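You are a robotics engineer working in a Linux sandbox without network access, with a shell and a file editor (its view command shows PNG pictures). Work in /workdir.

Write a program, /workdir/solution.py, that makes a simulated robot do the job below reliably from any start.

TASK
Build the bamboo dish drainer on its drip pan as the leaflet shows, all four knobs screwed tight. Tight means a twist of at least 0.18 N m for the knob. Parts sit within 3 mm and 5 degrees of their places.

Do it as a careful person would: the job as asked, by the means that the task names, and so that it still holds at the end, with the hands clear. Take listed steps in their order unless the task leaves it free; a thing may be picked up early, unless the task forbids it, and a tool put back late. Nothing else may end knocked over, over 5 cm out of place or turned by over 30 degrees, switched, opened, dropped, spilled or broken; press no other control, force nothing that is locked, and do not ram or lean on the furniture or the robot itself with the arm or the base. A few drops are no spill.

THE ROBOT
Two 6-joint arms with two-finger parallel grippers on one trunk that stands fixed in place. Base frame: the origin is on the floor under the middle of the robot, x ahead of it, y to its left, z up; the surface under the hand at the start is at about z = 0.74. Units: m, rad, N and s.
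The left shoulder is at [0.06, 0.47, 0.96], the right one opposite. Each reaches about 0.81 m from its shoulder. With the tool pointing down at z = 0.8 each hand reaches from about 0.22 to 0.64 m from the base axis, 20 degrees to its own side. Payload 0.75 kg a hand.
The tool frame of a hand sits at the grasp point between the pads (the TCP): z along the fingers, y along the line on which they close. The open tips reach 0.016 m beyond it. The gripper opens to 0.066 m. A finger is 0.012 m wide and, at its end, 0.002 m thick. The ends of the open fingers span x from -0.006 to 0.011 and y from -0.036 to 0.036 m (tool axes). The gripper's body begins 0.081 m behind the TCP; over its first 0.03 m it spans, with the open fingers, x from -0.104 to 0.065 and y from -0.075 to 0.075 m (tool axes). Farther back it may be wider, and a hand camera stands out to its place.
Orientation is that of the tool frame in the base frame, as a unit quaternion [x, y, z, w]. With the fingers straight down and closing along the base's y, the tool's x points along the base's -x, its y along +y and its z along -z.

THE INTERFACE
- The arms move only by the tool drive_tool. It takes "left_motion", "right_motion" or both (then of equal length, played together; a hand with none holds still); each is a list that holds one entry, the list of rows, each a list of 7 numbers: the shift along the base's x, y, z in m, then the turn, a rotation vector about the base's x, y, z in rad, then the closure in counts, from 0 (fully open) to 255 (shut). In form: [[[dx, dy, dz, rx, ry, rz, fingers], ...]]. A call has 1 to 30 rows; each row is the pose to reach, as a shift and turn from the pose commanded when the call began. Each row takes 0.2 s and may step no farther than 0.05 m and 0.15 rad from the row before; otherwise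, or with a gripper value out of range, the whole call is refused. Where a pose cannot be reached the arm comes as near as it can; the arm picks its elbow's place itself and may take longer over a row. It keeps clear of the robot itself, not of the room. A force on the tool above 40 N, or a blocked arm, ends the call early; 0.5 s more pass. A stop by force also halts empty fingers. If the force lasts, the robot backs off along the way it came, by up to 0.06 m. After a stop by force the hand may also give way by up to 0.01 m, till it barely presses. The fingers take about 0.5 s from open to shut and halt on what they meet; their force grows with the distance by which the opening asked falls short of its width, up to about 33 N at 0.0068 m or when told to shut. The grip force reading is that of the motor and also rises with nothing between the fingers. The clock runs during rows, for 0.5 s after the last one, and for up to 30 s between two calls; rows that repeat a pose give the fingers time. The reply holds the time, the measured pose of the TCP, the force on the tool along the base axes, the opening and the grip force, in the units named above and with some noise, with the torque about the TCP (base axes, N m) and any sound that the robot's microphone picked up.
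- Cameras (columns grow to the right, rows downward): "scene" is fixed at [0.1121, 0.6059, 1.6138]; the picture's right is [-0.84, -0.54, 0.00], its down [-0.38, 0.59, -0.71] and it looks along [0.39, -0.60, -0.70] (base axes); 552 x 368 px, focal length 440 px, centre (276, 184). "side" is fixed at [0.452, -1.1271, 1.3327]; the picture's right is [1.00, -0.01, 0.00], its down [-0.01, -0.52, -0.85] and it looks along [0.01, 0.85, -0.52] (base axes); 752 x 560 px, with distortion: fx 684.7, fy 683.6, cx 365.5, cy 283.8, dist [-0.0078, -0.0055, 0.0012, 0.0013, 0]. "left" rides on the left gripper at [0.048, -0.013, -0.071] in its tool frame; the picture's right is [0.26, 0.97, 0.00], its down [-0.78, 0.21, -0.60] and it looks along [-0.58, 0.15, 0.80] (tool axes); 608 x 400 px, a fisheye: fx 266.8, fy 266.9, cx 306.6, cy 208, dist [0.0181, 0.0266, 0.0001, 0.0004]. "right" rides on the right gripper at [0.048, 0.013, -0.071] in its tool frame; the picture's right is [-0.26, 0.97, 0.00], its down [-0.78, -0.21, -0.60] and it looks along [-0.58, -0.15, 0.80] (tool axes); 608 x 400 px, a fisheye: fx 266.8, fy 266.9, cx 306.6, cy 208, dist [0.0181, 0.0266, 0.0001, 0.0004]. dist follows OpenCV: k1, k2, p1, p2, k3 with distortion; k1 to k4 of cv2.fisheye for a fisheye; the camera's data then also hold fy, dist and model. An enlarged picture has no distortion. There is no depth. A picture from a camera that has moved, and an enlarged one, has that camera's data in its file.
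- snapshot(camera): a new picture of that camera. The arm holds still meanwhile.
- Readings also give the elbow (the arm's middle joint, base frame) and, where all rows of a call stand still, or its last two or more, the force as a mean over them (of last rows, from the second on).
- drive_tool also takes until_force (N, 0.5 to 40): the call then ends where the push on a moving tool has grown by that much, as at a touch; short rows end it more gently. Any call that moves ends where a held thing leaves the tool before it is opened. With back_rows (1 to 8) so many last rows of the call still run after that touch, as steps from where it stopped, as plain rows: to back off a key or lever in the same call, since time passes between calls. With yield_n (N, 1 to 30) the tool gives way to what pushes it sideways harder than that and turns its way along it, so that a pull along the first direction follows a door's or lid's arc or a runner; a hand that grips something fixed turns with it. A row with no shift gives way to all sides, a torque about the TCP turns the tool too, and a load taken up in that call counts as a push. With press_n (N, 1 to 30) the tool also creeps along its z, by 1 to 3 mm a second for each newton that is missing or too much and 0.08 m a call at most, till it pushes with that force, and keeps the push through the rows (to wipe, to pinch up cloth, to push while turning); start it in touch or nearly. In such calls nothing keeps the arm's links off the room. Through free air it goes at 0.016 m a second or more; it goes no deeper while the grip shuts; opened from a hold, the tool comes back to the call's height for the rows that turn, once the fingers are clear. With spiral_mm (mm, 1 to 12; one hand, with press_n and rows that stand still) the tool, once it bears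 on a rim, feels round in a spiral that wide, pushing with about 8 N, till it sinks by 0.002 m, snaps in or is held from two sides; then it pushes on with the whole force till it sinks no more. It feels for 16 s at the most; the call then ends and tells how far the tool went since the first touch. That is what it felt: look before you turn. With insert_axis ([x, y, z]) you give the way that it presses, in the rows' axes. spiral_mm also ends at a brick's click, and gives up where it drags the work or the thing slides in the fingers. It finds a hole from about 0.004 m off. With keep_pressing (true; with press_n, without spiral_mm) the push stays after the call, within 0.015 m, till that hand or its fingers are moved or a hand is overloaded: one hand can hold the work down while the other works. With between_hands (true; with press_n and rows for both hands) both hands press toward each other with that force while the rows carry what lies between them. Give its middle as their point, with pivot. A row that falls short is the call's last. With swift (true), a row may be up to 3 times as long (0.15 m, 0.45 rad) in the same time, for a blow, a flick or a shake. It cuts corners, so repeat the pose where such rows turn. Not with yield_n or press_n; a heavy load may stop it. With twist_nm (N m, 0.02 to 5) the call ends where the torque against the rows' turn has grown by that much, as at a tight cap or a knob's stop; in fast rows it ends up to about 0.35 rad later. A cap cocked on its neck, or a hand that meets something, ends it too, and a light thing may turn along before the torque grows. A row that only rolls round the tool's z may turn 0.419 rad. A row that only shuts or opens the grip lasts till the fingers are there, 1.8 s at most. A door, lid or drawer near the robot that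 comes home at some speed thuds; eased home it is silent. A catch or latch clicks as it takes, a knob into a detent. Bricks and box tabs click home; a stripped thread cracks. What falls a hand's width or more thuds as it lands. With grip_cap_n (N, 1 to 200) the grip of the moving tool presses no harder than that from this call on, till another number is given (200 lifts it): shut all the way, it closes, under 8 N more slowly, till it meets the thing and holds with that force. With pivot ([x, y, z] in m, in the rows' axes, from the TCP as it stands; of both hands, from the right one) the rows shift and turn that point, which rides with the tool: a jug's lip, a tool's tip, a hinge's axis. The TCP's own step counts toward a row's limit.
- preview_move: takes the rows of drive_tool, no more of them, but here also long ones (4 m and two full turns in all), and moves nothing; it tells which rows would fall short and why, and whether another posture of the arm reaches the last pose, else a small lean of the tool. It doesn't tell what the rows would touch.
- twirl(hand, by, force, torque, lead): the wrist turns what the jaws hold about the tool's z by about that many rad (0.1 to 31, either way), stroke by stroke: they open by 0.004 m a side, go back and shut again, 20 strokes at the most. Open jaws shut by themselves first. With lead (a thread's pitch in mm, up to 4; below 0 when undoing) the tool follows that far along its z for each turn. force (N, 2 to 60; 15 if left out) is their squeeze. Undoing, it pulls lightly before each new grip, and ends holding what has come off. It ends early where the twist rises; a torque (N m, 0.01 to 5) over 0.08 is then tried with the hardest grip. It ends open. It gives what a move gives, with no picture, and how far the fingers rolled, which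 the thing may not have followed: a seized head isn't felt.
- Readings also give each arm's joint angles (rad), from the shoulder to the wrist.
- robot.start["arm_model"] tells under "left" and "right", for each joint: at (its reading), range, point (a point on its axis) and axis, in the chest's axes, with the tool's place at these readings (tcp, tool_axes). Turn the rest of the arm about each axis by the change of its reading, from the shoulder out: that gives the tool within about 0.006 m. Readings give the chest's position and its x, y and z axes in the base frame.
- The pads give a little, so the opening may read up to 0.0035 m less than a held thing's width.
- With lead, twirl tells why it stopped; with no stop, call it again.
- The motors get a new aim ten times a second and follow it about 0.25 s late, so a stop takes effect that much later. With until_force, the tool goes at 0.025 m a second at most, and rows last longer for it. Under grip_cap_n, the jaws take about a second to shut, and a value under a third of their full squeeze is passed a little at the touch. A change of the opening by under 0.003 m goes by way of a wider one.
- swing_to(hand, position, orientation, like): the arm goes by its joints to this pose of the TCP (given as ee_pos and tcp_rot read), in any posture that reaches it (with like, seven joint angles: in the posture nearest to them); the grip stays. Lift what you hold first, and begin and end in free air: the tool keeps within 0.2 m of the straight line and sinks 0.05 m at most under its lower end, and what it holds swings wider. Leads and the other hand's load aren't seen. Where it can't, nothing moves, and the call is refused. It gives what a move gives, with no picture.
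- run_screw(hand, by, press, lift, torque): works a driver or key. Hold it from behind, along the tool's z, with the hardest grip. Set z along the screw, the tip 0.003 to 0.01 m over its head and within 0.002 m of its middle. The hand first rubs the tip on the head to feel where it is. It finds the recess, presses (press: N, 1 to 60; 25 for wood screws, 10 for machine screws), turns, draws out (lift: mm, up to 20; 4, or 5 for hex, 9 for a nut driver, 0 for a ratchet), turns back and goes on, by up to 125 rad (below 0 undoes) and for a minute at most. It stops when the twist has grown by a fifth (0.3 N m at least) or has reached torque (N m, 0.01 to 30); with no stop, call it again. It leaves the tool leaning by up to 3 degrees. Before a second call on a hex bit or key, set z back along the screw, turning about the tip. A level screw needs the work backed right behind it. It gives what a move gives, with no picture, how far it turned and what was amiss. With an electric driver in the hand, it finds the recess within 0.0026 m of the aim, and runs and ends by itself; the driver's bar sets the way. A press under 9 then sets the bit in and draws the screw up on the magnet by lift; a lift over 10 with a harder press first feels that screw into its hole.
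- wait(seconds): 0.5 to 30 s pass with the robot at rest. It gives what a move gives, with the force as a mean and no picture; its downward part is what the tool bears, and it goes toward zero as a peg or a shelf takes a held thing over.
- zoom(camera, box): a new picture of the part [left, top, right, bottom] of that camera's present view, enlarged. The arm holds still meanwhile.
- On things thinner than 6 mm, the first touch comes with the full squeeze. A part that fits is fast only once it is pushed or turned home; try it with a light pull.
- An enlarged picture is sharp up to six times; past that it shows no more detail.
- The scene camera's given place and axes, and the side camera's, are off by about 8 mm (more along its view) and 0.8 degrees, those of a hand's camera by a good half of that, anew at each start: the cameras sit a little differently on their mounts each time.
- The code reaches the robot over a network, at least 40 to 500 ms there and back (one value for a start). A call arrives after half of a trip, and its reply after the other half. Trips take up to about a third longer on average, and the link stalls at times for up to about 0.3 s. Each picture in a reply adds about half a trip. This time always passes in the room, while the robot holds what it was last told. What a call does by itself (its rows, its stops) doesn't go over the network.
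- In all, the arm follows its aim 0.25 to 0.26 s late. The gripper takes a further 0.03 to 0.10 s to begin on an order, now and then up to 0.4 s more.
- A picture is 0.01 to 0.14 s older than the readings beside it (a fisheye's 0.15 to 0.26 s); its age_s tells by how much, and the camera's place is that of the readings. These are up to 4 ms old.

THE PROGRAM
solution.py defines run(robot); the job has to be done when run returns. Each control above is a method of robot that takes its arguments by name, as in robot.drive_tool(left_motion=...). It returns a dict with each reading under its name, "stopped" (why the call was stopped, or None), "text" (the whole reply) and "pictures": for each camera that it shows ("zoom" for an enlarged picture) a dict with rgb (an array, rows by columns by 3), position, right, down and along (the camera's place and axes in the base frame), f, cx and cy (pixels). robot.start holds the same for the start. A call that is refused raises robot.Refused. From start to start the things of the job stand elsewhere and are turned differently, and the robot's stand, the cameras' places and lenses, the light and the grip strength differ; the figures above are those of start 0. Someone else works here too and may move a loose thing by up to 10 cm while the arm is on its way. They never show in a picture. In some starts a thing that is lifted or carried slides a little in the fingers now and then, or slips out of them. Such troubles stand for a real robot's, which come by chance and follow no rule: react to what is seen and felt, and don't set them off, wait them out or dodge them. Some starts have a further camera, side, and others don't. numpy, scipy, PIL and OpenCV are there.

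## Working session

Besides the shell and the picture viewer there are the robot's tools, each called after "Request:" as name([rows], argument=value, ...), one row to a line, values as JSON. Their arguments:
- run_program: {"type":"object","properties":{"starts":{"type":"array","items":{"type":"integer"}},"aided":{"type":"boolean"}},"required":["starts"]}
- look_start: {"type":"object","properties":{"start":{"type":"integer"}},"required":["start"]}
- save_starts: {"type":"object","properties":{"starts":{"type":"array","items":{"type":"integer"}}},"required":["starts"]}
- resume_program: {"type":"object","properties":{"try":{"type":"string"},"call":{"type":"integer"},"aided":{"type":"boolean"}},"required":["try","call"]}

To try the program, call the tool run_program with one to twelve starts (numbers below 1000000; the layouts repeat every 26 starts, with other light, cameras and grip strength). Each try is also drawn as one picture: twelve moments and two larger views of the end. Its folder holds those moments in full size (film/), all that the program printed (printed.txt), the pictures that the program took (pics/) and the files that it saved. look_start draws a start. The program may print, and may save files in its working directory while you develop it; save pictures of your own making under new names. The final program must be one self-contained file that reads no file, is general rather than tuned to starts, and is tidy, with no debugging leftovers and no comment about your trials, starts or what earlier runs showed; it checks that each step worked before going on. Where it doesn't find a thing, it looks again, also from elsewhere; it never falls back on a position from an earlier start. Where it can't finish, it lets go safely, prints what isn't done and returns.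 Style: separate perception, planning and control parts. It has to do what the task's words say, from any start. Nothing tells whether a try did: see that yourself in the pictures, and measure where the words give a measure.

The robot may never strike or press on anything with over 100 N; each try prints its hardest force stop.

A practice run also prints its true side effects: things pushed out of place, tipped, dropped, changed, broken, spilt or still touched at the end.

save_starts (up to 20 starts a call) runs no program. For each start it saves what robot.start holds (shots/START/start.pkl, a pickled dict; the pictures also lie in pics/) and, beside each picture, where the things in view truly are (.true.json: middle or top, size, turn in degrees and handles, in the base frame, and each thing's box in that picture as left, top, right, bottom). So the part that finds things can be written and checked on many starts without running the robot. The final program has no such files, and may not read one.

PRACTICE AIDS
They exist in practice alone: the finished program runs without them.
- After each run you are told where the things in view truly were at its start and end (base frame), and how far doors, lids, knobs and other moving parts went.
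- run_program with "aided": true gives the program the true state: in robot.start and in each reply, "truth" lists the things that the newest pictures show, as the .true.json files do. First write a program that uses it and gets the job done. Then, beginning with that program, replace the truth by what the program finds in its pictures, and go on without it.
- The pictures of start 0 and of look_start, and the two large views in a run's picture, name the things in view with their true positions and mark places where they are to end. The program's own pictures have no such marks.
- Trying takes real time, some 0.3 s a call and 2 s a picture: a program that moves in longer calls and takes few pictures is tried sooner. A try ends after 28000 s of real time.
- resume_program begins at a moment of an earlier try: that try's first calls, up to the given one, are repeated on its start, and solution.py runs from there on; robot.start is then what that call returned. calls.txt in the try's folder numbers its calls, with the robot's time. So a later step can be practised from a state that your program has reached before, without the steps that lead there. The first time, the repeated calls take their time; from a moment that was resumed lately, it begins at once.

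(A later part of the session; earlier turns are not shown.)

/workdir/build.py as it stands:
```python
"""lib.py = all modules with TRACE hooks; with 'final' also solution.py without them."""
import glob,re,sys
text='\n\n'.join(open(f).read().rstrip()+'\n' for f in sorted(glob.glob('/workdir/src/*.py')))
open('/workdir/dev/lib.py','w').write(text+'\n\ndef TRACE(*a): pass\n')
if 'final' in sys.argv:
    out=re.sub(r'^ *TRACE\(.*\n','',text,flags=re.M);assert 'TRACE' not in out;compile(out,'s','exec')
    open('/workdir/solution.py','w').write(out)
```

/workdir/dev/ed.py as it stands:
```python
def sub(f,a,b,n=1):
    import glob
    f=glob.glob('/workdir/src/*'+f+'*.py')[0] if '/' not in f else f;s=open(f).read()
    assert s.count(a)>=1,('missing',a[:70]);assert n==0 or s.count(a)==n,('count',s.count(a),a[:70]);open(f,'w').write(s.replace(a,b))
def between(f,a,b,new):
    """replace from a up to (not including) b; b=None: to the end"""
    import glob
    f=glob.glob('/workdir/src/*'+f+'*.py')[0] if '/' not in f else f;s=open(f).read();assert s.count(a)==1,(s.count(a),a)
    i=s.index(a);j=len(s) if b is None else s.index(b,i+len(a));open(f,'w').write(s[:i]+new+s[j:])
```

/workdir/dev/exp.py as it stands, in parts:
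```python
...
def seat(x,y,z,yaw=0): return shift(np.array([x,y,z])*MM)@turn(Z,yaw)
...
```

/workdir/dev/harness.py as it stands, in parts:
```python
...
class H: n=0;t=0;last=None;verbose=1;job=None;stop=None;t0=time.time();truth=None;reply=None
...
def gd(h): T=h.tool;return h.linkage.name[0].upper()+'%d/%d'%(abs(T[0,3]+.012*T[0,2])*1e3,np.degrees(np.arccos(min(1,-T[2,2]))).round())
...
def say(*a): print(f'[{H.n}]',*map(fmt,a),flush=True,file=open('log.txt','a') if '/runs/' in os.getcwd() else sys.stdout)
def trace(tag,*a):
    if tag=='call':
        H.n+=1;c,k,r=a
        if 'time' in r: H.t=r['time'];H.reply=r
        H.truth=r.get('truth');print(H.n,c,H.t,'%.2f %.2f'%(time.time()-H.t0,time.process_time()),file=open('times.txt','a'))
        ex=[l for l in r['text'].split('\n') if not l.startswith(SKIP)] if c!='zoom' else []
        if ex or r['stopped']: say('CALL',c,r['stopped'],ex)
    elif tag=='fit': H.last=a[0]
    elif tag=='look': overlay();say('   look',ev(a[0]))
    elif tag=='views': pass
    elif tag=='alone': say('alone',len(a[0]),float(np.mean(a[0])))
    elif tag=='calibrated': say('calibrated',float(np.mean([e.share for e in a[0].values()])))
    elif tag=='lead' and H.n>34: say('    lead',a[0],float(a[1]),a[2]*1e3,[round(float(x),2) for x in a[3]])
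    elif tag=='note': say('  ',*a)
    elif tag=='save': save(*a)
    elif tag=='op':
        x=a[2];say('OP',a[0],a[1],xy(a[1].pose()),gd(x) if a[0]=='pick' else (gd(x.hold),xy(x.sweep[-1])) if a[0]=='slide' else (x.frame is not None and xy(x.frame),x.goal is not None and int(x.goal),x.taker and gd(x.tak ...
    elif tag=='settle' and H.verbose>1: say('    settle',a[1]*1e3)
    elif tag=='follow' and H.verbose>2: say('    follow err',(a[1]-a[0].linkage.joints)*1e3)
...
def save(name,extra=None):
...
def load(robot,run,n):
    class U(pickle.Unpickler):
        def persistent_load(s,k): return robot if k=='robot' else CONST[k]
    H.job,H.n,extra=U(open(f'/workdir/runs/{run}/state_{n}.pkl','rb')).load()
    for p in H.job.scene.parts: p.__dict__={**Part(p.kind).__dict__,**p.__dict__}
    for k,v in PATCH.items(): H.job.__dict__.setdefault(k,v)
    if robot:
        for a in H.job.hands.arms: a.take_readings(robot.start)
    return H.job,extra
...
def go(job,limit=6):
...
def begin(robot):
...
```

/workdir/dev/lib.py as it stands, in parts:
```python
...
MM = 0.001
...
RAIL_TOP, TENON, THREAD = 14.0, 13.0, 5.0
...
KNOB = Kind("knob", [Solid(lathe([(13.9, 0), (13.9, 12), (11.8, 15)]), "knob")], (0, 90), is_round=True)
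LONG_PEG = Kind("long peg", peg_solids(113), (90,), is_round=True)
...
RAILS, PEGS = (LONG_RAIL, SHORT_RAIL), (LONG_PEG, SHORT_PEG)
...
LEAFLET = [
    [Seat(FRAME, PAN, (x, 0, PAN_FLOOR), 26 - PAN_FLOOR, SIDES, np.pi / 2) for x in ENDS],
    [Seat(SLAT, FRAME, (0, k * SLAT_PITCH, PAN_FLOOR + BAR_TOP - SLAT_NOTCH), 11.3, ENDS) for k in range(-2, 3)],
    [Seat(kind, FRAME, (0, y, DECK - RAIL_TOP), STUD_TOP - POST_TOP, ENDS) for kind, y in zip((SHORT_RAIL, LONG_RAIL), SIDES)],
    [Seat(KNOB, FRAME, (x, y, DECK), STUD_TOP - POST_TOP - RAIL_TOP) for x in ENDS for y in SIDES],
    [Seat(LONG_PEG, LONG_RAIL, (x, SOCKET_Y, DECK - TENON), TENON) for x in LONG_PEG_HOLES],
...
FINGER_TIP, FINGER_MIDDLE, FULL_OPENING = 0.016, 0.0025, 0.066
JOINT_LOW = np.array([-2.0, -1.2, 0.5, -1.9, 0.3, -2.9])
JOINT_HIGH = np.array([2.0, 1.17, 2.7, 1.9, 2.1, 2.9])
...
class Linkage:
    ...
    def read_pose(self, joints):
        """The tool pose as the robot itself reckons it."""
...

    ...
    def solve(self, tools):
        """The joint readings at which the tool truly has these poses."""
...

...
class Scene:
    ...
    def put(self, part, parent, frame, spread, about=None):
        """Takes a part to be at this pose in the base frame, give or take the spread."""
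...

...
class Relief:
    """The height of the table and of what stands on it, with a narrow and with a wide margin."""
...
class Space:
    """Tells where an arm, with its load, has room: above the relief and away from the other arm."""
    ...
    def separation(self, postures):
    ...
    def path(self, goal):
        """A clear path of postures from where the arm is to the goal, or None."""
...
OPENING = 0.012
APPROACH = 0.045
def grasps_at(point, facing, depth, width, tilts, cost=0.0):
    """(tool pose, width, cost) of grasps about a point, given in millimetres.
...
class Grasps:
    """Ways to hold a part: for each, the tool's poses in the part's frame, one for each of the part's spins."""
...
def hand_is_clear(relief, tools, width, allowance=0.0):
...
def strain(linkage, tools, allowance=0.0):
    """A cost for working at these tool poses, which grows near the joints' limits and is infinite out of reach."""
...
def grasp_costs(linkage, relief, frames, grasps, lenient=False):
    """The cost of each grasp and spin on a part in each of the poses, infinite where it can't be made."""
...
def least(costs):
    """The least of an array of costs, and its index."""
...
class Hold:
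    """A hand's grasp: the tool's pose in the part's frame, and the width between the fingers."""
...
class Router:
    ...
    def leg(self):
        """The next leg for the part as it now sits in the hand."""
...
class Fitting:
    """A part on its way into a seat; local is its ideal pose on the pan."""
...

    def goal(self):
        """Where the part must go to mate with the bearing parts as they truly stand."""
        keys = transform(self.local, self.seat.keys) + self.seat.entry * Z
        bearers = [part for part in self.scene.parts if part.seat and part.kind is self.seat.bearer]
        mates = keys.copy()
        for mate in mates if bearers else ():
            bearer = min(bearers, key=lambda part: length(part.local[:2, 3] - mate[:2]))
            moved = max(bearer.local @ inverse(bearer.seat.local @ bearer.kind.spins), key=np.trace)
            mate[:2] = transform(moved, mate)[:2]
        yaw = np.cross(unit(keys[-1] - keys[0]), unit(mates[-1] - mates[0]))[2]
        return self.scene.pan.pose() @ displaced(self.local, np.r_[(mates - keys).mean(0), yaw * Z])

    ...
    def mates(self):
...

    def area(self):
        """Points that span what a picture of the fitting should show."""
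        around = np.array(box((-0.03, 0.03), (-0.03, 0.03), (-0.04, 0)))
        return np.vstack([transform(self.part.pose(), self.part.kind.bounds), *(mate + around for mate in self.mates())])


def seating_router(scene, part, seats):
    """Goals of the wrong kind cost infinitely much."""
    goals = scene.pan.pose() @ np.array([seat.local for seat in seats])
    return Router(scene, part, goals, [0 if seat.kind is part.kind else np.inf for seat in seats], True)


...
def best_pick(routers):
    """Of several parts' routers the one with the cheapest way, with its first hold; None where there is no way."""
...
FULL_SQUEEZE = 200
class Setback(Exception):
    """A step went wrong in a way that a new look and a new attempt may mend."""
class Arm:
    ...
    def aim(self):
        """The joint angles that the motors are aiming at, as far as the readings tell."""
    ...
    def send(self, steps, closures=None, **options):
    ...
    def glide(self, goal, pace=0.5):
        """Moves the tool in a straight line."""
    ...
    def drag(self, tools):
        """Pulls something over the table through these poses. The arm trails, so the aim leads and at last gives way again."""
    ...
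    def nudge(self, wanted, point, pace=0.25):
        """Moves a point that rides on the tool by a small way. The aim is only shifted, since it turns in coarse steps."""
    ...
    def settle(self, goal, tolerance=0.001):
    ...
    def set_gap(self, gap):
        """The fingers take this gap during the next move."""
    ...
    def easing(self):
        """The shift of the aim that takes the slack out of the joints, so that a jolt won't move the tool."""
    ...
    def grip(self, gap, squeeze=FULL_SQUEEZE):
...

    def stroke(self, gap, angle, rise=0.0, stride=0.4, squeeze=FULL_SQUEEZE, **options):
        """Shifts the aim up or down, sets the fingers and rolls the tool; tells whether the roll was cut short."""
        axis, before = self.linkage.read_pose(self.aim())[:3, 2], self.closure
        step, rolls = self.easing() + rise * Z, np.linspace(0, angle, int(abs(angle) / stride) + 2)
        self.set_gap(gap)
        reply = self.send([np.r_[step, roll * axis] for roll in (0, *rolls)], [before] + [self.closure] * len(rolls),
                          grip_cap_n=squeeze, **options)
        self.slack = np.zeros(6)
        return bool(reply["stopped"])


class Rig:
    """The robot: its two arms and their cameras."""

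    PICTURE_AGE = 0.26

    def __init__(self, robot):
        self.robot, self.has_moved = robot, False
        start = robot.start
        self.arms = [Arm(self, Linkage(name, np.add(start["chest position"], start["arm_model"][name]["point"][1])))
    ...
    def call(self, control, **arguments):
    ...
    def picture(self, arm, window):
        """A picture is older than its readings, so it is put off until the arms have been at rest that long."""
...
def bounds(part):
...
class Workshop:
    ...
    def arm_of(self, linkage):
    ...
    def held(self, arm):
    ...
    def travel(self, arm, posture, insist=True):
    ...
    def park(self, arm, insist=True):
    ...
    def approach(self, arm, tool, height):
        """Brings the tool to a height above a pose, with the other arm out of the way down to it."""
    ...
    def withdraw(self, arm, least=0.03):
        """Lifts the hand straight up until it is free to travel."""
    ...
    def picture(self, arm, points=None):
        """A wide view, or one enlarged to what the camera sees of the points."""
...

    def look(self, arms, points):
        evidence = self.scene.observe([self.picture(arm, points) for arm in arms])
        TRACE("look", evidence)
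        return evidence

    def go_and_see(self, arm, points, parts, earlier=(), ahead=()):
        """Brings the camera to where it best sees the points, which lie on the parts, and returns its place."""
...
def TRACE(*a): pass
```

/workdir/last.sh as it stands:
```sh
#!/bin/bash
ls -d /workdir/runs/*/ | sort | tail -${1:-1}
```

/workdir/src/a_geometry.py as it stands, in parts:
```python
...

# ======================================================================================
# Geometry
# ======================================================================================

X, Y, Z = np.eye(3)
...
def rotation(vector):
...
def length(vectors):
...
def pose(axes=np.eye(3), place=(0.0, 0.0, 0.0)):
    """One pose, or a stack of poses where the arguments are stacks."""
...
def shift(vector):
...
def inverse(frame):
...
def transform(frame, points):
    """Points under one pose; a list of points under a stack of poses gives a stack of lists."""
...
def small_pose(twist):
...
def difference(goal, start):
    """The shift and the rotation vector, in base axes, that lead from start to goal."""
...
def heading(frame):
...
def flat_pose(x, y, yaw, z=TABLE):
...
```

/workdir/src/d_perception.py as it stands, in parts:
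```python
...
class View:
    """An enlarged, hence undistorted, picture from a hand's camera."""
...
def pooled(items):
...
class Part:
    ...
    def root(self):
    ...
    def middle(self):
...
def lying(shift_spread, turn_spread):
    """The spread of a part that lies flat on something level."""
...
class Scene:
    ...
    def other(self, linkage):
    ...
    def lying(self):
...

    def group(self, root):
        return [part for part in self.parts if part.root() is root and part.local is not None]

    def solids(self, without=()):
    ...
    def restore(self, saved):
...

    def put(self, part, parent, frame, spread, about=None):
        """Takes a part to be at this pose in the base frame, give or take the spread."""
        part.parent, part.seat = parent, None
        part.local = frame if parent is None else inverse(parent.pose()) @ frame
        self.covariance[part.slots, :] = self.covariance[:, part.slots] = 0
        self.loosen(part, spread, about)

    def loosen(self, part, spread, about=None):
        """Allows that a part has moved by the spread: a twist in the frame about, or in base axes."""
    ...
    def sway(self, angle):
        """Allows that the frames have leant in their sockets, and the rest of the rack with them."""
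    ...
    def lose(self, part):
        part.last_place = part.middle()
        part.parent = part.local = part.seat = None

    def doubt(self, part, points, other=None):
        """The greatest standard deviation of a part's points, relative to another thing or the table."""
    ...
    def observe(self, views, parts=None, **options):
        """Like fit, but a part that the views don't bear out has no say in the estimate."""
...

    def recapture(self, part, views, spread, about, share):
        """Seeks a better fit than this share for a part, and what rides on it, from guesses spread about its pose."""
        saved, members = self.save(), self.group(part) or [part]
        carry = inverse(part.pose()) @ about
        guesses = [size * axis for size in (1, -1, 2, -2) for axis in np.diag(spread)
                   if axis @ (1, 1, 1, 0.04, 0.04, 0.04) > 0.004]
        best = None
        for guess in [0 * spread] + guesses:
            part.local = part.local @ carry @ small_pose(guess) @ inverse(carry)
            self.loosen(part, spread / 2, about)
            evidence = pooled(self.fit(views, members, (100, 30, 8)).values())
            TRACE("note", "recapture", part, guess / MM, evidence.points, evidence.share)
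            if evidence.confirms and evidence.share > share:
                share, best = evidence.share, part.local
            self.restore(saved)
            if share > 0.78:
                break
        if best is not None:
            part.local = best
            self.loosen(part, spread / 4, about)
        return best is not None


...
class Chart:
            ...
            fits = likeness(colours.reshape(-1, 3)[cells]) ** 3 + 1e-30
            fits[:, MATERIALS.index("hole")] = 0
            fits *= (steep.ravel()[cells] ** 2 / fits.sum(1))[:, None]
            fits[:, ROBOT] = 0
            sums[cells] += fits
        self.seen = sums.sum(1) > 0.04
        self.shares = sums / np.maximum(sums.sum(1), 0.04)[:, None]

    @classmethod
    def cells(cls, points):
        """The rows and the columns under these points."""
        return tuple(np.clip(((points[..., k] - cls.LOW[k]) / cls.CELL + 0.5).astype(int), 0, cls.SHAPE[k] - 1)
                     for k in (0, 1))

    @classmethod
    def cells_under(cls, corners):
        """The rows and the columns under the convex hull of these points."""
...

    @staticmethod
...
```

```bash
cd /workdir && python3 - <<'E'
import sys;sys.path.insert(0,'dev')
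from ed import *
between('d_','    def recapture(','''

# ======================================================================================
# Perception: finding''','''    def recapture(self, part, views, share):
        """Seeks a better fit than this share for a part, from first guesses far out where it is most in doubt."""
        saved, block = self.save(), np.ix_(part.slots, part.slots)
        scale = np.repeat((1, part.kind.high.max()), 3)
        variances, axes = np.linalg.eigh(self.covariance[block] * np.outer(scale, scale))
        ways = (axes * np.sqrt(abs(variances))).T[:2:-1] / scale
        best = part.local
        for guess in [np.zeros(6)] + [size * way for size in (2.5, -2.5, 6, -6) for way in ways]:
            part.local = part.local @ small_pose(guess)
            self.covariance[block] *= 4
            evidence = pooled(self.fit(views, self.group(part), (100, 30, 8)).values())
            TRACE("recapture", part, guess, evidence)
            if evidence.confirms and evidence.share > share:
                share, best = evidence.share, part.local
            self.restore(saved)
            if share > 0.78:
                break
        part.local = best

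    def update(self, views, doubtful):
        """Like observe, but those of the doubtful parts that fit badly are sought farther afield."""
        saved = self.save()
        evidence = self.observe(views)
        for part in doubtful:
            found = pooled([evidence[each] for each in self.group(part)])
            if found.points >= 12 and found.share < 0.62:
                self.restore(saved)
                self.recapture(part, views, found.share + 0.1)
                saved = self.save()
                evidence = self.observe(views)
        return evidence
''')
sub('d_','''    def group(self, root):
        return [part for part in self.parts if part.root() is root and part.local is not None]
''','''    def group(self, bearer):
        """A part and what rides on it."""
        return [part for part in self.parts if bearer in (part, part.parent)]
''')
sub('h_','''    def look(self, arms, points):
        evidence = self.scene.observe([self.picture(arm, points) for arm in arms])
''','''    def look(self, arms, points, *doubtful):
        evidence = self.scene.update([self.picture(arm, points) for arm in arms], doubtful)
''')
sub('f_','''    def area(self):''','''    def depth(self):
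        """How high above its place the part is due to rest: a knob goes no farther than its thread until it is turned."""
        return THREAD * MM * (self.part.kind is KNOB and not self.part.tight)

    def has_entered(self):
        heights = self.offsets()[:, 2] - self.depth()
        return heights.min() < 0.0025 and heights.max() < max(self.seat.entry - self.depth(), 0.005) / 2

    def is_home(self):
        offsets = self.offsets()
        return (abs(offsets[:, 2] - self.depth() / 2).max() < 0.0022 + self.depth() / 2
                and length(offsets[:, :2]).max() < 0.004 and length(self.part.pose()[:2, 2]) < 0.15)

    def area(self):''')
sub('f_','''    def goal(self):
        """Where the part must go''','''    @classmethod
    def of_seated(cls, scene, part):
        ideals = part.seat.local @ part.kind.spins
        return cls(scene, part, part.seat, max(ideals, key=lambda ideal: np.trace(inverse(ideal) @ part.local)))

    def goal(self):
        """Where the part must go''')
sub('f_','''            moved = max(bearer.local @ inverse(bearer.seat.local @ bearer.kind.spins), key=np.trace)
''','''            moved = bearer.local @ inverse(Fitting.of_seated(self.scene, bearer).local)
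''')
E
cat > src/i_handling.py <<'E'
# ======================================================================================
# Control: handling parts
# ======================================================================================

# How far a part may shift and turn in the fingers, in the tool's axes, and when it is let go.
SLIPPING = np.array([0.003, 0.0005, 0.003, 0.01, 0.06, 0.03])
SETTLING = np.r_[[0.0015] * 3, [0.02] * 3]
# Twists in N m at which a knob has met the rail, and at which it is well past the 0.18 N m asked for.
SNUG, TIGHT = 0.13, 0.3


class Handler(Workshop):
    """Picks parts up, passes them on, puts them down and fits them."""

    def expect(self, evidence, part):
        if pooled([evidence[each] for each in self.scene.group(part)]).refutes:
            self.scene.lose(part)
            raise Setback(f"the {part} is not where it was")

    def close_on(self, arm, part, hold):
        arm.settle(part.pose() @ hold.tool)
        arm.grip(0)
        TRACE("note", "closed", arm.linkage.gap, hold.width)
        if not -0.0045 < arm.linkage.gap - hold.width < 0.002:
            arm.grip(hold.width + OPENING)
            raise Setback(f"the fingers missed the {part}")

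    def take_hold(self, part, hold):
        arm = self.arm_of(hold.linkage)
        arm.set_gap(hold.width + OPENING)
        self.approach(arm, part.pose() @ hold.tool, APPROACH)
        planned = part.pose() @ hold.tool
        self.scene.loosen(part.root(), lying(0.002, 0.01))
        evidence = self.look([arm], bounds(part), part.root())
        self.expect(evidence, part.root())
        self.expect(evidence, part)
        if length(difference(part.pose() @ hold.tool, planned)[:3]) > 0.008:
            raise Setback(f"the {part} has moved")
        arm.glide(shift(0.008 * Z) @ part.pose() @ hold.tool)
        self.close_on(arm, part, hold)
        return arm

    def recover(self):
        """After a setback: notes what the hands have lost, frees them from what they shouldn't hold and lifts them clear."""
        for arm in self.arms:
            part = self.held(arm)
            if part:
                arm.grip(0)
                if arm.linkage.gap < 0.004:
                    self.scene.lose(part)
            if not self.held(arm) and arm.closure == 255:
                arm.grip(arm.linkage.gap + OPENING)
            self.withdraw(arm, 0)

    def pick(self, part, hold):
        arm = self.take_hold(part, hold)
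        self.scene.put(part, arm.linkage, part.pose(), SETTLING)
        self.withdraw(arm, 0.11 if part.kind in PEGS else APPROACH)

    def let_go(self, arm, part, parent):
        frame = part.pose()
        arm.grip(arm.linkage.gap + OPENING)
        self.scene.put(part, parent, frame, SETTLING)

    def check_load(self, part, arms, points, *others):
        """Looks at how a part sits in the fingers."""
        if part.parent.gap < 0.004:
            raise Setback(f"the {part} has left the fingers")
        return self.look(arms, points, part, *others)

    def put_down(self, part, frame):
        """A part that can't be made out in the hand is lowered until it touches, and has to be found again."""
        arm = self.arm_of(part.parent)
        self.approach(arm, frame @ inverse(part.local), 0.035)
        self.scene.loosen(part, SLIPPING, arm.linkage.pose())
        if self.check_load(part, [arm], np.vstack([bounds(part), transform(frame, part.kind.bounds)]))[part].refutes:
            arm.send([np.r_[-0.035 * Z, 0, 0, 0]], until_force=12)
            self.let_go(arm, part, None)
            self.scene.lose(part)
        else:
            arm.glide(shift(0.005 * Z) @ frame @ inverse(part.local))
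            arm.settle(frame @ inverse(part.local), 0.002)
            self.let_go(arm, part, None)
            self.scene.put(part, None, frame, lying(0.003, 0.03))
        self.withdraw(arm)

    def hand_over(self, part, frame, hold):
        giver, taker = self.arm_of(part.parent), self.arm_of(hold.linkage)
        back = shift(-APPROACH * Z)
        self.park(taker)
        self.approach(giver, frame @ inverse(part.local), 0)
        taker.set_gap(hold.width + 2 * OPENING)
        self.travel(taker, taker.linkage.solve(part.pose() @ hold.tool @ back), False)
        self.scene.loosen(part, SLIPPING, giver.linkage.pose())
        if not self.check_load(part, self.arms, bounds(part))[part].confirms:
            raise Setback(f"the {part} can't be made out in the hand")
        taker.glide(part.pose() @ hold.tool)
        self.close_on(taker, part, hold)
        giver.grip(giver.linkage.gap + 2 * OPENING)
        self.scene.put(part, taker.linkage, taker.linkage.pose() @ inverse(hold.tool), SETTLING)
        giver.glide(giver.linkage.pose() @ back)

    def unsettle(self, part=None):
        """Allows that the rack has moved a little, and a part in the fingers too."""
        self.scene.loosen(self.scene.pan, lying(0.0015, 0.008))
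        self.scene.sway(0.015)
        if part:
            self.scene.loosen(part, SLIPPING, part.parent.pose())

    def watch(self, fitting, arm, tool, eyes):
        """Brings the other hand's camera to a fresh side of the seat at which an arm is to work."""
        rack = [fitting.part, *self.scene.group(self.scene.pan)]
        eyes.append(self.go_and_see(self.rig.other(arm), fitting.mates(), rack, eyes[-1:], [arm.linkage.solve(tool)]))

    def sight(self, fitting):
        """Measures a held part against its seat with both cameras; tells whether the result can be relied on."""
        scene, part = self.scene, fitting.part
        TRACE("before", part)
        evidence = self.check_load(part, self.arms, fitting.area(), scene.pan)
        rack = pooled([evidence[each] for each in scene.group(scene.pan) if each.kind in (fitting.seat.bearer, *RAILS)])
        doubt = scene.doubt(part, fitting.seat.keys, scene.pan)
        TRACE("sighted", fitting, doubt)
        if not (rack.confirms and evidence[part].confirms):
            self.unsettle(part)
            return False
        return doubt < 0.001

    def lower(self, fitting, height):
        """Moves a part to a height right above its seat, and returns by how much it stays too high."""
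        arm = self.arm_of(fitting.part.parent)
        arm.nudge(height * Z - fitting.offsets().mean(0), fitting.part.pose()[:3, 3])
        TRACE("note", "lowered to", height / MM, fitting.offsets() / MM, arm.force)
        return fitting.offsets()[:, 2].mean() - height

    def enter(self, fitting):
        """Lines a part up just above its seat and lowers it until it is in, or is held up."""
        arm, entry, depth = self.arm_of(fitting.part.parent), fitting.seat.entry, fitting.depth()
        arm.glide(fitting.tool(entry + 0.006))
        for height in (0.0045, 0.0035, 0.003, 0.0025, 0.002):
            self.lower(fitting, entry + height)
            if length(fitting.offsets()[:, :2].mean(0)) < 0.0005:
                break
        for height in np.linspace(entry - 0.003, depth - 0.0015, int((entry - depth) / 0.007) + 2):
            if self.lower(fitting, height) > 0.005:
                break

    def fit(self, part, seat, frame):
        arm, scene, eyes = self.arm_of(part.parent), self.scene, []
        fitting = Fitting(scene, part, seat, inverse(scene.pan.pose()) @ frame)
        self.approach(arm, fitting.tool(0), seat.entry + 0.02)
        self.unsettle(part)
        self.watch(fitting, arm, fitting.tool(0), eyes)
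        self.sight(fitting)
        for _ in range(5):
            if not fitting.is_feasible():
                raise Setback(f"the {part} can't go in as it now sits in the fingers")
            arm.glide(fitting.tool(seat.entry + 0.012))
            self.watch(fitting, arm, fitting.tool(0), eyes)
            if not self.sight(fitting):
                continue
            TRACE("save", "lined", fitting)
            self.enter(fitting)
            self.unsettle(part)
            self.sight(fitting)
            if fitting.has_entered():
                break
        else:
            raise Setback(f"the {part} doesn't go in")
        self.let_go(arm, part, scene.pan)
        part.seat = seat
        self.withdraw(arm)
        self.check_seat(fitting)

    def check_seat(self, fitting):
        part = fitting.part
        self.unsettle()
        self.expect(self.look(self.arms, fitting.area(), self.scene.pan, part), part)
        TRACE("note", "released", fitting.offsets() / MM, part.pose()[:2, 2] / MM)
        if not fitting.is_home():
            part.seat, part.tight = part.seat if part.tight else None, False
            raise Setback(f"the {part} doesn't sit right")

    def screw(self, knob, linkage):
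        """Runs a knob down its thread stroke by stroke, and tightens it."""
        arm, scene, fitting = self.arm_of(linkage), self.scene, Fitting.of_seated(self.scene, knob)
        wide, snug = 0.048, False
        arm.set_gap(wide)
        self.approach(arm, screwing_tool(fitting, linkage), 0.02)
        self.watch(fitting, arm, screwing_tool(fitting, linkage), [])
        arm.glide(shift(0.006 * Z) @ screwing_tool(fitting, linkage))
        for _ in range(16):
            scene.put(knob, scene.pan, shift(np.clip(fitting.offsets()[0, 2], 0, THREAD * MM) * Z) @ fitting.goal(),
                      np.array([3e-4, 3e-4, 0.001, 0.01, 0.01, 0]), seat=fitting.seat)
            self.unsettle()
            self.look([self.rig.other(arm)], fitting.area(), scene.pan)
            arm.settle(screwing_tool(fitting, linkage), 0.0012)
            if snug:
                knob.tight = arm.stroke(0, 0.54, stride=0.02, twist_nm=TIGHT) or arm.twist > TIGHT - 0.03
                snug = arm.twist > SNUG
            else:
                snug = arm.stroke(0, JOINT_HIGH[5] - linkage.joints[5], sink=0.002, squeeze=22, twist_nm=SNUG)
            TRACE("note", "stroke", snug, knob.tight, arm.twist, linkage.gap, linkage.joints[5], fitting.offsets() / MM, (linkage.pose()[:3, 3] - fitting.goal()[:3, 3]) / MM, arm.force)
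            if linkage.gap < 0.022:
                knob.tight = False
                break
            if knob.tight:
                break
            arm.stroke(wide, JOINT_LOW[5] - linkage.joints[5], sink=-0.003)
        arm.grip(wide)
        self.withdraw(arm)
        scene.loosen(knob, SETTLING)
        self.check_seat(fitting)
        if not knob.tight:
            raise Setback("a knob hasn't come tight")

    def slide(self, hold, sweep):
        """Pulls the pan through these poses. It can swivel between the fingers, so it is looked for afterwards."""
        scene = self.scene
        arm = self.take_hold(scene.pan, hold)
        grasp = inverse(scene.pan.pose()) @ arm.linkage.pose()
        TRACE("save", "slide", (hold, sweep))
        try:
            arm.drag(sweep[1:] @ grasp)
        finally:
            point = arm.linkage.pose()[:3, 3]
            frame = flat_pose(*point[:2], heading(arm.linkage.pose() @ inverse(grasp))) @ shift(-grasp[:3, 3] * (1, 1, 0))
            scene.put(scene.pan, None, frame, lying(0.004, 0.06), shift(point))
            scene.sway(0.02)
        arm.grip(hold.width + OPENING)
        self.withdraw(arm)
        self.go_and_see(self.rig.other(arm), bounds(scene.pan), scene.group(scene.pan))
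        self.expect(self.look(self.arms, bounds(scene.pan), scene.pan), scene.pan)
        TRACE("note", "pan off", difference(scene.pan.pose(), sweep[-1]) / MM, "turned", difference(sweep[-1], sweep[0]) / MM)
E
python3 - <<'E'
import sys;sys.path.insert(0,'/workdir/dev')
from ed import *
sub('d_','''    def put(self, part, parent, frame, spread, about=None):''','''    def put(self, part, parent, frame, spread, about=None, seat=None):''')
sub('d_','part.parent, part.seat = parent, None','part.parent, part.seat = parent, seat')
sub('d_','''        part.parent = part.local = part.seat = None
''','''        part.parent = part.local = part.seat = None
        part.tight = False
''')
between('g_','    def stroke(','class Rig','''    def stroke(self, gap, angle, sink=0.0, stride=0.4, squeeze=FULL_SQUEEZE, **options):
        """Sets the fingers, lowers the aim and rolls the tool; tells whether the roll was cut short."""
        axis, before, step = self.linkage.read_pose(self.aim())[:3, 2], self.closure, self.easing()
        rolls = [np.r_[step - sink * Z, roll * axis] for roll in np.linspace(0, angle, int(np.ceil(abs(angle) / stride)) + 1)]
        self.set_gap(gap)
        reply = self.send(2 * [np.r_[step, 0, 0, 0]] + rolls, [before] + [self.closure] * (len(rolls) + 1),
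                          grip_cap_n=squeeze, **options)
        self.slack = np.zeros(6)
        return bool(reply["stopped"])


''')
sub('i_','arm.stroke(0, 0.54,','arm.stroke(0, 0.5,')
sub('f_','''    def depth(self):''','''    def is_feasible(self):
        linkage, tool = self.part.parent, self.tool(self.depth())[None]
        relief = Relief(self.scene.solids([self.part]))
        return np.isfinite(strain(linkage, tool, 0.1)[0]) and hand_is_clear(relief, tool, linkage.gap, 0.004)[0]

    def depth(self):''')
sub('f_','''def seating_router(''','''def screwing_tool(fitting, linkage):
    """The upright tool over a knob's stud, its tips just clear of the rail and its wrist wound right back."""
    joints = linkage.solve(pose(rotation(np.pi * Y), fitting.goal()[:3, 3] + (FINGER_TIP + 0.0045) * Z))
    return linkage.pose(np.r_[joints[:5], JOINT_LOW[5]])


def screwing_hand(scene, knob):
    """The hand that best reaches a knob on its stud, or None."""
    costs = [strain(linkage, pose(rotation(np.pi * Y), knob.middle() + 0.012 * Z) @ KNOB.spins, 0.1).min()
             for linkage in scene.linkages]
    return scene.linkages[np.argmin(costs)] if np.isfinite(min(costs)) else None


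def seating_router(''')
E
python3 build.py
cat > solution.py <<'E'
import sys; sys.path.insert(0,'/workdir/dev')
from harness import *
def run(robot):
    job,(part,seat,local)=load(robot,'019_start2',407);h=job.hands;S=job.scene;arm=h.arm_of(part.parent);L=arm.linkage
    try:
        f=Fitting(S,part,seat,local);h.lower(f,.009);h.lower(f,.0035);h.unsettle(part);h.sight(f);say(f.has_entered())
        h.let_go(arm,part,S.pan);part.seat=seat;h.withdraw(arm);h.check_seat(f);save('on')
        h.screw(part,screwing_hand(S,part));save('knob')
        for k in range(2):
            seats=[s for s in LEAFLET[4] if not any(p.seat is s for p in S.parts)]
            r,hold=best_pick([seating_router(S,p,seats) for p in S.parts if p.kind is LONG_PEG and not p.seat]);trace('op','pick',r.part,hold)
            h.pick(r.part,hold);leg=r.leg();h.fit(r.part,seats[leg.goal],leg.frame);save('peg')
    except Exception: say(traceback.format_exc()[-600:])
E
python3 - <<'E'
import sys;sys.path.insert(0,'/workdir/dev')
from ed import *
f='/workdir/dev/harness.py'
sub(f,"    elif tag=='views': pass\n","""    elif tag=='views': pass
    elif tag=='before': H.before=a[0].local
    elif tag=='sighted': p=a[0].part;say('   sighted: in hand',difference(inverse(p.local),inverse(H.before))*1e3,'doubt %.2f'%(a[1]*1e3),'off',a[0].offsets()*1e3)
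    elif tag=='recapture': say('    recapture',a[0],'%d/%.0f'%(a[2].points,a[2].share*100)) if not a[1].any() or a[2].share>.7 else 0
""")
sub(f,"    if robot:\n","    H.job.hands.rig.has_moved=True\n    if robot:\n")
E
```

```text
(no output)
```

Request:
resume_program(try="019_start2", call=407, aided=true)

```text
start 2: the program ran to its end; ended at 947 s after 129 calls; force stops 0; side effects: none; picture: runs/026_start2/film.png
truly, at the start (base frame, m): drip pan middle [0.541, -0.16, 0.753], turned -96.0 degrees; end frame middle [0.554, -0.39, 0.75], turned -94.0 degrees; end frame middle [0.618, -0.562, 0.75], turned -91.0 degrees; slat middle [0.523, 0.027, 0.748], turned -3.0 degrees; slat middle [0.506, 0.07, 0.748], turned 0.0 degrees; slat middle [0.514, 0.108, 0.748], turned 4.0 degrees; slat middle [0.509, 0.153, 0.748], turned -3.0 degrees; slat middle [0.503, 0.195, 0.748], turned 2.0 degrees; four-peg rail middle [0.413, 0.328, 0.747], turned 18.0 degrees; long peg middle [0.385, -0.41, 0.803], turned -97.0 degrees; long peg middle [0.38, -0.451, 0.803], turned -97.0 degrees; long peg middle [0.375, -0.493, 0.803], turned -97.0 degrees; long peg middle [0.37, -0.535, 0.803], turned -97.0 degrees; three-peg rail middle [0.333, -0.074, 0.747], turned -92.0 degrees; short peg middle [0.341, -0.425, 0.786], turned -97.0 degrees; short peg middle [0.336, -0.467, 0.786], turned -97.0 degrees
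truly, at the end (base frame, m): drip pan middle [0.462, -0.079, 0.753], turned -90.0 degrees; end frame middle [0.462, 0.036, 0.8], turned 90.0 degrees; end frame middle [0.461, -0.194, 0.8], turned -90.0 degrees; slat middle [0.432, -0.079, 0.793], turned 90.0 degrees; slat middle [0.462, -0.079, 0.793], turned 90.0 degrees; slat middle [0.402, -0.078, 0.793], turned -90.0 degrees; slat middle [0.434, -0.075, 0.809], turned -91.0 degrees; slat middle [0.524, -0.08, 0.797], turned -91.0 degrees; four-peg rail middle [0.377, -0.078, 0.839], turned 89.0 degrees; long peg middle [0.375, -0.157, 0.889], turned 90.0 degrees; long peg middle [0.376, -0.105, 0.889], turned 135.0 degrees; long peg middle [0.374, -0.493, 0.803], turned -96.0 degrees; long peg middle [0.37, -0.534, 0.803], turned -96.0 degrees; three-peg rail middle [0.546, -0.079, 0.839], turned -90.0 degrees; short peg middle [0.339, -0.426, 0.786], turned -96.0 degrees; short peg middle [0.334, -0.467, 0.786], turned -96.0 degrees
```

```bash
cd /workdir; cut -c1-190 $(./last.sh)log.txt
```

```text
[408]    lowered to 9 [-0.1 0.6 9.9] [0.7 -0.7 2.3]
[409]    lowered to 3.5 [0.3 -0.3 5.8] [1.3 0.4 6.0]
[411]    look pa:108/93 ra:218/84 fr:74/68 sl:14/100 sl:52/38 sl:41/0 kn:141/76
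[411]    sighted: in hand [0.8 -0.9 0.1 60.3 27.9 -2.6] doubt 0.44 off [0.5 0.5 5.8]
[411] True
[415]    look pa:114/88 ra:253/86 fr:96/64 sl:15/100 sl:42/38 sl:68/45 sl:26/0 kn:257/83
[415]    released [0.4 0.5 6.2] [-51.2 -11.8]
[415] SAVED on
[419]    look pa:37/96 ra:151/80 fr:60/68 sl:38/98 sl:61/51 sl:18/5 kn:61/75
[422] CALL drive_tool stopped in row 15 (left hand): the torque grew by the amount asked; the commanded pose is now the measured one ['stopped in row 15 (left hand): the torque grew by the a
[422]    stroke True False -0.5356 0.0259 1.061 [-0.1 -0.1 5.5] [0.2 -0.3 17.6] [-1.8 5.5 0.1]
[424]    look pa:35/96 ra:140/82 fr:39/71 sl:36/100 sl:50/67 kn:57/71
[426]    stroke False False 0.02694 0.0266 -2.417 [-0.4 0.3 5.8] [-1.2 -0.7 21.6] [-2.4 4.0 1.1]
[428]    look pa:34/100 ra:149/73 fr:42/75 sl:36/97 sl:53/65 kn:59/73
[434] CALL drive_tool stopped in row 16 (left hand): the torque grew by the amount asked; the commanded pose is now the measured one ['stopped in row 16 (left hand): the torque grew by the a
[434]    stroke True False -0.5469 0.0259 1.182 [-0.3 0.0 5.3] [0.8 -0.2 20.9] [-3.7 8.1 -0.6]
[436]    look pa:33/100 ra:142/76 fr:40/63 sl:34/100 sl:59/62 kn:43/76
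[440]    stroke False False 0.04805 0.0269 -2.421 [-0.4 0.4 4.6] [0.9 0.4 23.2] [1.2 -2.5 -0.4]
[442]    look pa:33/100 ra:146/80 fr:42/69 sl:34/100 sl:59/62 kn:45/74
[446] CALL drive_tool stopped in row 16 (left hand): the torque grew by the amount asked; the commanded pose is now the measured one ['stopped in row 16 (left hand): the torque grew by the a
[446]    stroke True False -0.179 0.0261 1.24 [-0.2 0.1 4.3] [0.9 -0.6 24.7] [-1.2 1.9 0.1]
[448]    look pa:33/96 ra:141/70 fr:41/61 sl:34/100 sl:59/53 sl:20/16 kn:36/71
[453]    stroke False False 0.05261 0.0269 -2.415 [-0.5 0.2 4.2] [0.1 -0.0 20.7] [1.2 -3.0 0.5]
[455]    look pa:33/96 ra:147/81 fr:40/62 sl:34/100 sl:61/57 kn:40/76
[457]    stroke False False 0.02649 0.0269 2.884 [-0.1 0.1 3.4] [-0.7 -1.1 21.3] [1.4 -3.4 0.3]
[459]    look pa:31/100 ra:143/80 fr:42/62 sl:59/61 sl:19/4 kn:39/76
[462]    stroke False False 0.05125 0.027 2.882 [-0.3 0.1 3.0] [-0.3 -1.1 22.9] [0.1 -0.6 -0.1]
[464]    look pa:31/96 ra:144/75 fr:44/62 sl:60/60 sl:18/5 kn:45/80
[468]    stroke False False 0.04756 0.0269 2.881 [-0.4 0.1 2.4] [-1.1 0.0 17.6] [1.0 -1.8 -0.2]
[470]    look pa:31/100 ra:147/79 fr:41/58 sl:57/61 sl:12/9 kn:51/87
[472]    stroke False False 0.003236 0.0261 2.879 [-0.5 -0.2 1.7] [-0.9 -2.0 20.6] [1.0 -2.1 0.3]
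[474]    look pa:32/96 ra:141/81 fr:41/59 sl:58/55 sl:18/5 kn:51/91
[475] CALL drive_tool stopped in row 9 (left hand): the torque grew by the amount asked; the commanded pose is now the measured one ['stopped in row 9 (left hand): the torque grew by the amo
[475]    stroke True False -0.1483 0.0262 -1.53 [-0.3 -0.0 0.6] [-2.8 -2.6 21.4] [-0.3 0.6 0.0]
[477]    look pa:30/100 ra:141/77 fr:40/60 sl:58/53 sl:16/0 kn:50/88
[481] CALL drive_tool stopped in row 25 (left hand): the torque grew by the amount asked; the commanded pose is now the measured one ['stopped in row 25 (left hand): the torque grew by the a
[481]    stroke False True -0.04219 0.0259 -2.545 [-0.3 0.4 0.4] [-0.6 -1.1 21.8] [1.1 -2.1 0.2]
[485]    look pa:48/94 ra:281/69 fr:112/73 sl:159/100 sl:167/60 sl:34/50 kn:36/100 kn:291/89
[485]    released [0.0 0.2 -0.2] [2.1 3.5]
[485] SAVED knob
[485] OP pick long peg (0.38,-0.41,-97) R0/0 t 854 real 274 cpu 5
[488]    look bl:114/100 pe:159/91 pe:28/33
[491]    closed 0.0115 0.013
[496]    look pa:61/89 bl:32/97 ra:259/74 fr:115/85 sl:220/83 sl:213/58 sl:104/98 sl:19/0 kn:72/96 pe:142/80 pe:20/96
[496]    sighted: in hand [1.1 0.2 -0.9 14.4 0.0 -1.5] doubt 0.68 off [1.8 0.3 35.5]
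[500]    look pa:78/95 bl:36/100 ra:245/68 ra:39/62 fr:86/91 sl:21/97 sl:107/71 sl:128/68 sl:80/85 sl:28/0 kn:39/97 pe:127/99 pe:27/97 pe:22/100 pe:12/100
[500]    sighted: in hand [0.0 -0.0 -0.0 -0.4 0.7 -1.2] doubt 0.37 off [-0.4 -0.9 23.7]
[500] SAVED lined
[502]    lowered to 17.5 [0.1 -0.3 16.5] [0.4 0.8 2.9]
[503]    lowered to 10 [-0.1 -0.4 10.2] [1.4 0.0 1.7]
[504]    lowered to 4.25 [-0.6 -0.3 2.0] [0.1 -1.1 1.1]
[505]    lowered to -1.5 [-0.9 0.0 -0.8] [-1.2 -0.7 3.2]
[507]    look pa:81/88 bl:31/100 ra:219/70 fr:76/83 sl:20/96 sl:58/100 sl:131/67 sl:73/86 sl:37/16 kn:32/97 pe:137/98 pe:32/98
[507]    sighted: in hand [-0.4 0.2 -0.3 1.9 -2.5 -9.9] doubt 0.41 off [-0.3 0.3 -0.4]
[511]    look pa:114/90 bl:31/95 ra:303/73 fr:117/91 sl:20/93 sl:195/95 sl:188/66 sl:44/80 sl:20/30 kn:20/82 pe:158/99 pe:33/98
[511]    released [-0.4 -0.5 -0.3] [-0.2 1.0]
[511] SAVED peg
[511] OP pick long peg (0.37,-0.46,-96) R0/0 t 901 real 345 cpu 7
[513]    look bl:148/100 pe:158/84 pe:45/45 pe:23/45
[516]    closed 0.0115 0.013
[521]    look pa:76/100 ra:385/78 fr:136/93 sl:13/94 sl:211/99 sl:269/68 sl:123/75 sl:31/0 kn:88/94 pe:67/97 pe:88/89
[521]    sighted: in hand [1.0 -0.2 -0.4 8.3 2.7 -1.6] doubt 0.47 off [3.7 0.1 33.7]
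[525]    look pa:128/83 bl:20/100 ra:398/82 ra:89/71 fr:106/98 sl:97/100 sl:100/100 sl:132/67 sl:52/47 sl:37/0 kn:32/83 pe:91/98 pe:84/82
[525]    sighted: in hand [-0.1 0.2 -0.2 0.5 -0.4 1.0] doubt 0.34 off [-2.0 -0.4 21.7]
[525] SAVED lined
[527]    lowered to 17.5 [-0.4 -0.1 17.3] [1.3 1.6 2.3]
[528]    lowered to 10 [0.3 0.5 12.0] [1.0 1.1 1.3]
[529]    lowered to 4.25 [0.1 0.2 4.4] [0.4 0.5 2.5]
[530]    lowered to -1.5 [0.2 -0.1 -0.4] [0.7 0.7 8.0]
[532]    look pa:143/79 bl:12/92 ra:387/82 ra:56/79 fr:91/98 sl:92/95 sl:92/100 sl:104/71 sl:35/40 sl:53/25 kn:35/87 pe:94/98 pe:90/98
[532]    sighted: in hand [-0.2 0.0 -0.0 -4.9 -2.8 -7.1] doubt 0.42 off [-0.2 -0.5 -0.5]
[536]    look pa:159/87 ra:427/79 ra:58/62 fr:120/87 sl:68/100 sl:111/100 sl:177/63 sl:96/89 sl:34/0 kn:38/78 pe:119/99 pe:115/86
[536]    released [-0.4 -0.6 -0.4] [6.9 -4.7]
[536] SAVED peg
```

```bash
cd /workdir/dev && cat > t4.py <<'E'
from harness import *
job,_=load(None,'026_start2',415);h=job.hands;S=job.scene;R,L=S.linkages
J=sorted(glob.glob('/workdir/runs/026_start2/pics/*_zoom.json'))
p=json.load(open(J[4]));p['rgb']=np.zeros((8,8,3));R.joints=View(p,R,L).joints
k=[p for p in S.parts if p.kind is KNOB and p.seat][0];q=L.solve(screwing_tool(Fitting.of_seated(S,k),L));L.gap=.026
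print([(round(float(a),1),int(Space(S,L).separation(np.r_[q[:5],a][None])[0]*1e3)) for a in np.linspace(-2.9,2.9,14)])
E
python3 t4.py; cd ..; python3 - <<'E'
import sys;sys.path.insert(0,'/workdir/dev')
from ed import *
sub('i_','''    def watch(self, fitting, arm, tool, eyes):
        """Brings the other hand's camera to a fresh side of the seat at which an arm is to work."""''','''    def watch(self, fitting, arm, tools, eyes):
        """Brings the other hand's camera to a fresh side of a seat, clear of the poses in which an arm will work there."""''')
sub('i_','eyes[-1:], [arm.linkage.solve(tool)]))','eyes[-1:], arm.linkage.solve(tools)))')
sub('i_','self.watch(fitting, arm, fitting.tool(0), eyes)','self.watch(fitting, arm, fitting.tool(0)[None], eyes)',2)
sub('i_','''        self.approach(arm, screwing_tool(fitting, linkage), 0.02)
        self.watch(fitting, arm, screwing_tool(fitting, linkage), [])
''','''        self.approach(arm, screwing_tool(fitting, linkage), 0.02)
        rolls = screwing_tool(fitting, linkage) @ KNOB.spins
        self.watch(fitting, arm, rolls, [])
        if Space(scene, linkage).separation(linkage.solve(rolls)).min() < 0.015:
            self.park(self.rig.other(arm))
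''')
E
python3 build.py
cat > solution.py <<'E'
import sys; sys.path.insert(0,'/workdir/dev')
from harness import *
def run(robot):
    job=begin(robot);h=job.hands;S=job.scene;arm=h.arms[0];L=arm.linkage;save('begun')
    def tr(): h.rig.call('snapshot',camera='scene');say('truth',[(t['centre'],t['yaw']) for t in H.truth if t['name']=='drip pan'])
    def best(g):
        G=Grasps(np.eye(4)[None],g);c,i=least(grasp_costs(L,Relief([]),S.pan.pose()[None],G)[0]);return Hold(L,G.tools[i],G.widths[i[0]])
    rim=grasps_at((0,-107.5,10),np.eye(4),4,4,range(-36,37,12));sock=sum((grasps_at((115,-85,21),f,6,30,(0,20,36)) for f in KNOB.spins),[])
    for g,d in ((rim,(-.055,0)),(rim,(.05,0)),(sock,(-.05,0))):
        try:
            hold=best(g);say(gd(hold));h.slide(hold,shift(np.outer(np.linspace(0,1,9),[*d,0]))@S.pan.pose());tr()
        except Setback as s: say(s);h.recover()
        except Exception: say(traceback.format_exc()[-600:])
E
```

```text
[(-2.9, 44), (-2.5, 46), (-2.0, 39), (-1.6, 43), (-1.1, 49), (-0.7, 32), (-0.2, 29), (0.2, 43), (0.7, 4), (1.1, -26), (1.6, -14), (2.0, 17), (2.5, 32), (2.9, 29)]
```

Request:
run_program(starts=[0], aided=true)

```text
start 0: the program ran to its end; ended at 160 s after 83 calls; force stops 0; side effects: none; picture: runs/027_start0/film.png
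truly, at the start (base frame, m): drip pan middle [0.656, -0.14, 0.753], turned -90.0 degrees; end frame middle [0.61, -0.385, 0.75], turned -97.0 degrees; end frame middle [0.614, -0.557, 0.75], turned -108.0 degrees; slat middle [0.574, 0.032, 0.748], turned 2.0 degrees; slat middle [0.618, 0.072, 0.748], turned 1.0 degrees; slat middle [0.512, 0.115, 0.748], turned -2.0 degrees; slat middle [0.606, 0.154, 0.748], turned 0.0 degrees; slat middle [0.683, 0.239, 0.748], turned -7.0 degrees; four-peg rail middle [0.732, 0.346, 0.747], turned 166.0 degrees; long peg middle [0.45, -0.345, 0.803], turned -89.0 degrees; long peg middle [0.451, -0.387, 0.803], turned -89.0 degrees; long peg middle [0.451, -0.429, 0.803], turned -89.0 degrees; long peg middle [0.451, -0.471, 0.803], turned -89.0 degrees; three-peg rail middle [0.45, -0.154, 0.747], turned -95.0 degrees; short peg middle [0.408, -0.367, 0.786], turned -89.0 degrees; short peg middle [0.409, -0.409, 0.786], turned -89.0 degrees
truly, at the end (base frame, m): drip pan middle [0.603, -0.146, 0.753], turned -94.0 degrees; end frame middle [0.61, -0.385, 0.75], turned -97.0 degrees; end frame middle [0.614, -0.557, 0.75], turned -108.0 degrees; slat middle [0.574, 0.032, 0.748], turned 2.0 degrees; slat middle [0.618, 0.072, 0.748], turned 1.0 degrees; slat middle [0.512, 0.115, 0.748], turned -2.0 degrees; slat middle [0.606, 0.154, 0.748], turned 0.0 degrees; slat middle [0.683, 0.239, 0.748], turned -7.0 degrees; four-peg rail middle [0.732, 0.346, 0.747], turned 166.0 degrees; long peg middle [0.45, -0.345, 0.803], turned -89.0 degrees; long peg middle [0.451, -0.387, 0.803], turned -89.0 degrees; long peg middle [0.451, -0.429, 0.803], turned -89.0 degrees; long peg middle [0.451, -0.471, 0.803], turned -89.0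 degrees; three-peg rail middle [0.45, -0.154, 0.747], turned -95.0 degrees; short peg middle [0.408, -0.367, 0.786], turned -89.0 degrees; short peg middle [0.409, -0.409, 0.786], turned -89.0 degrees
```

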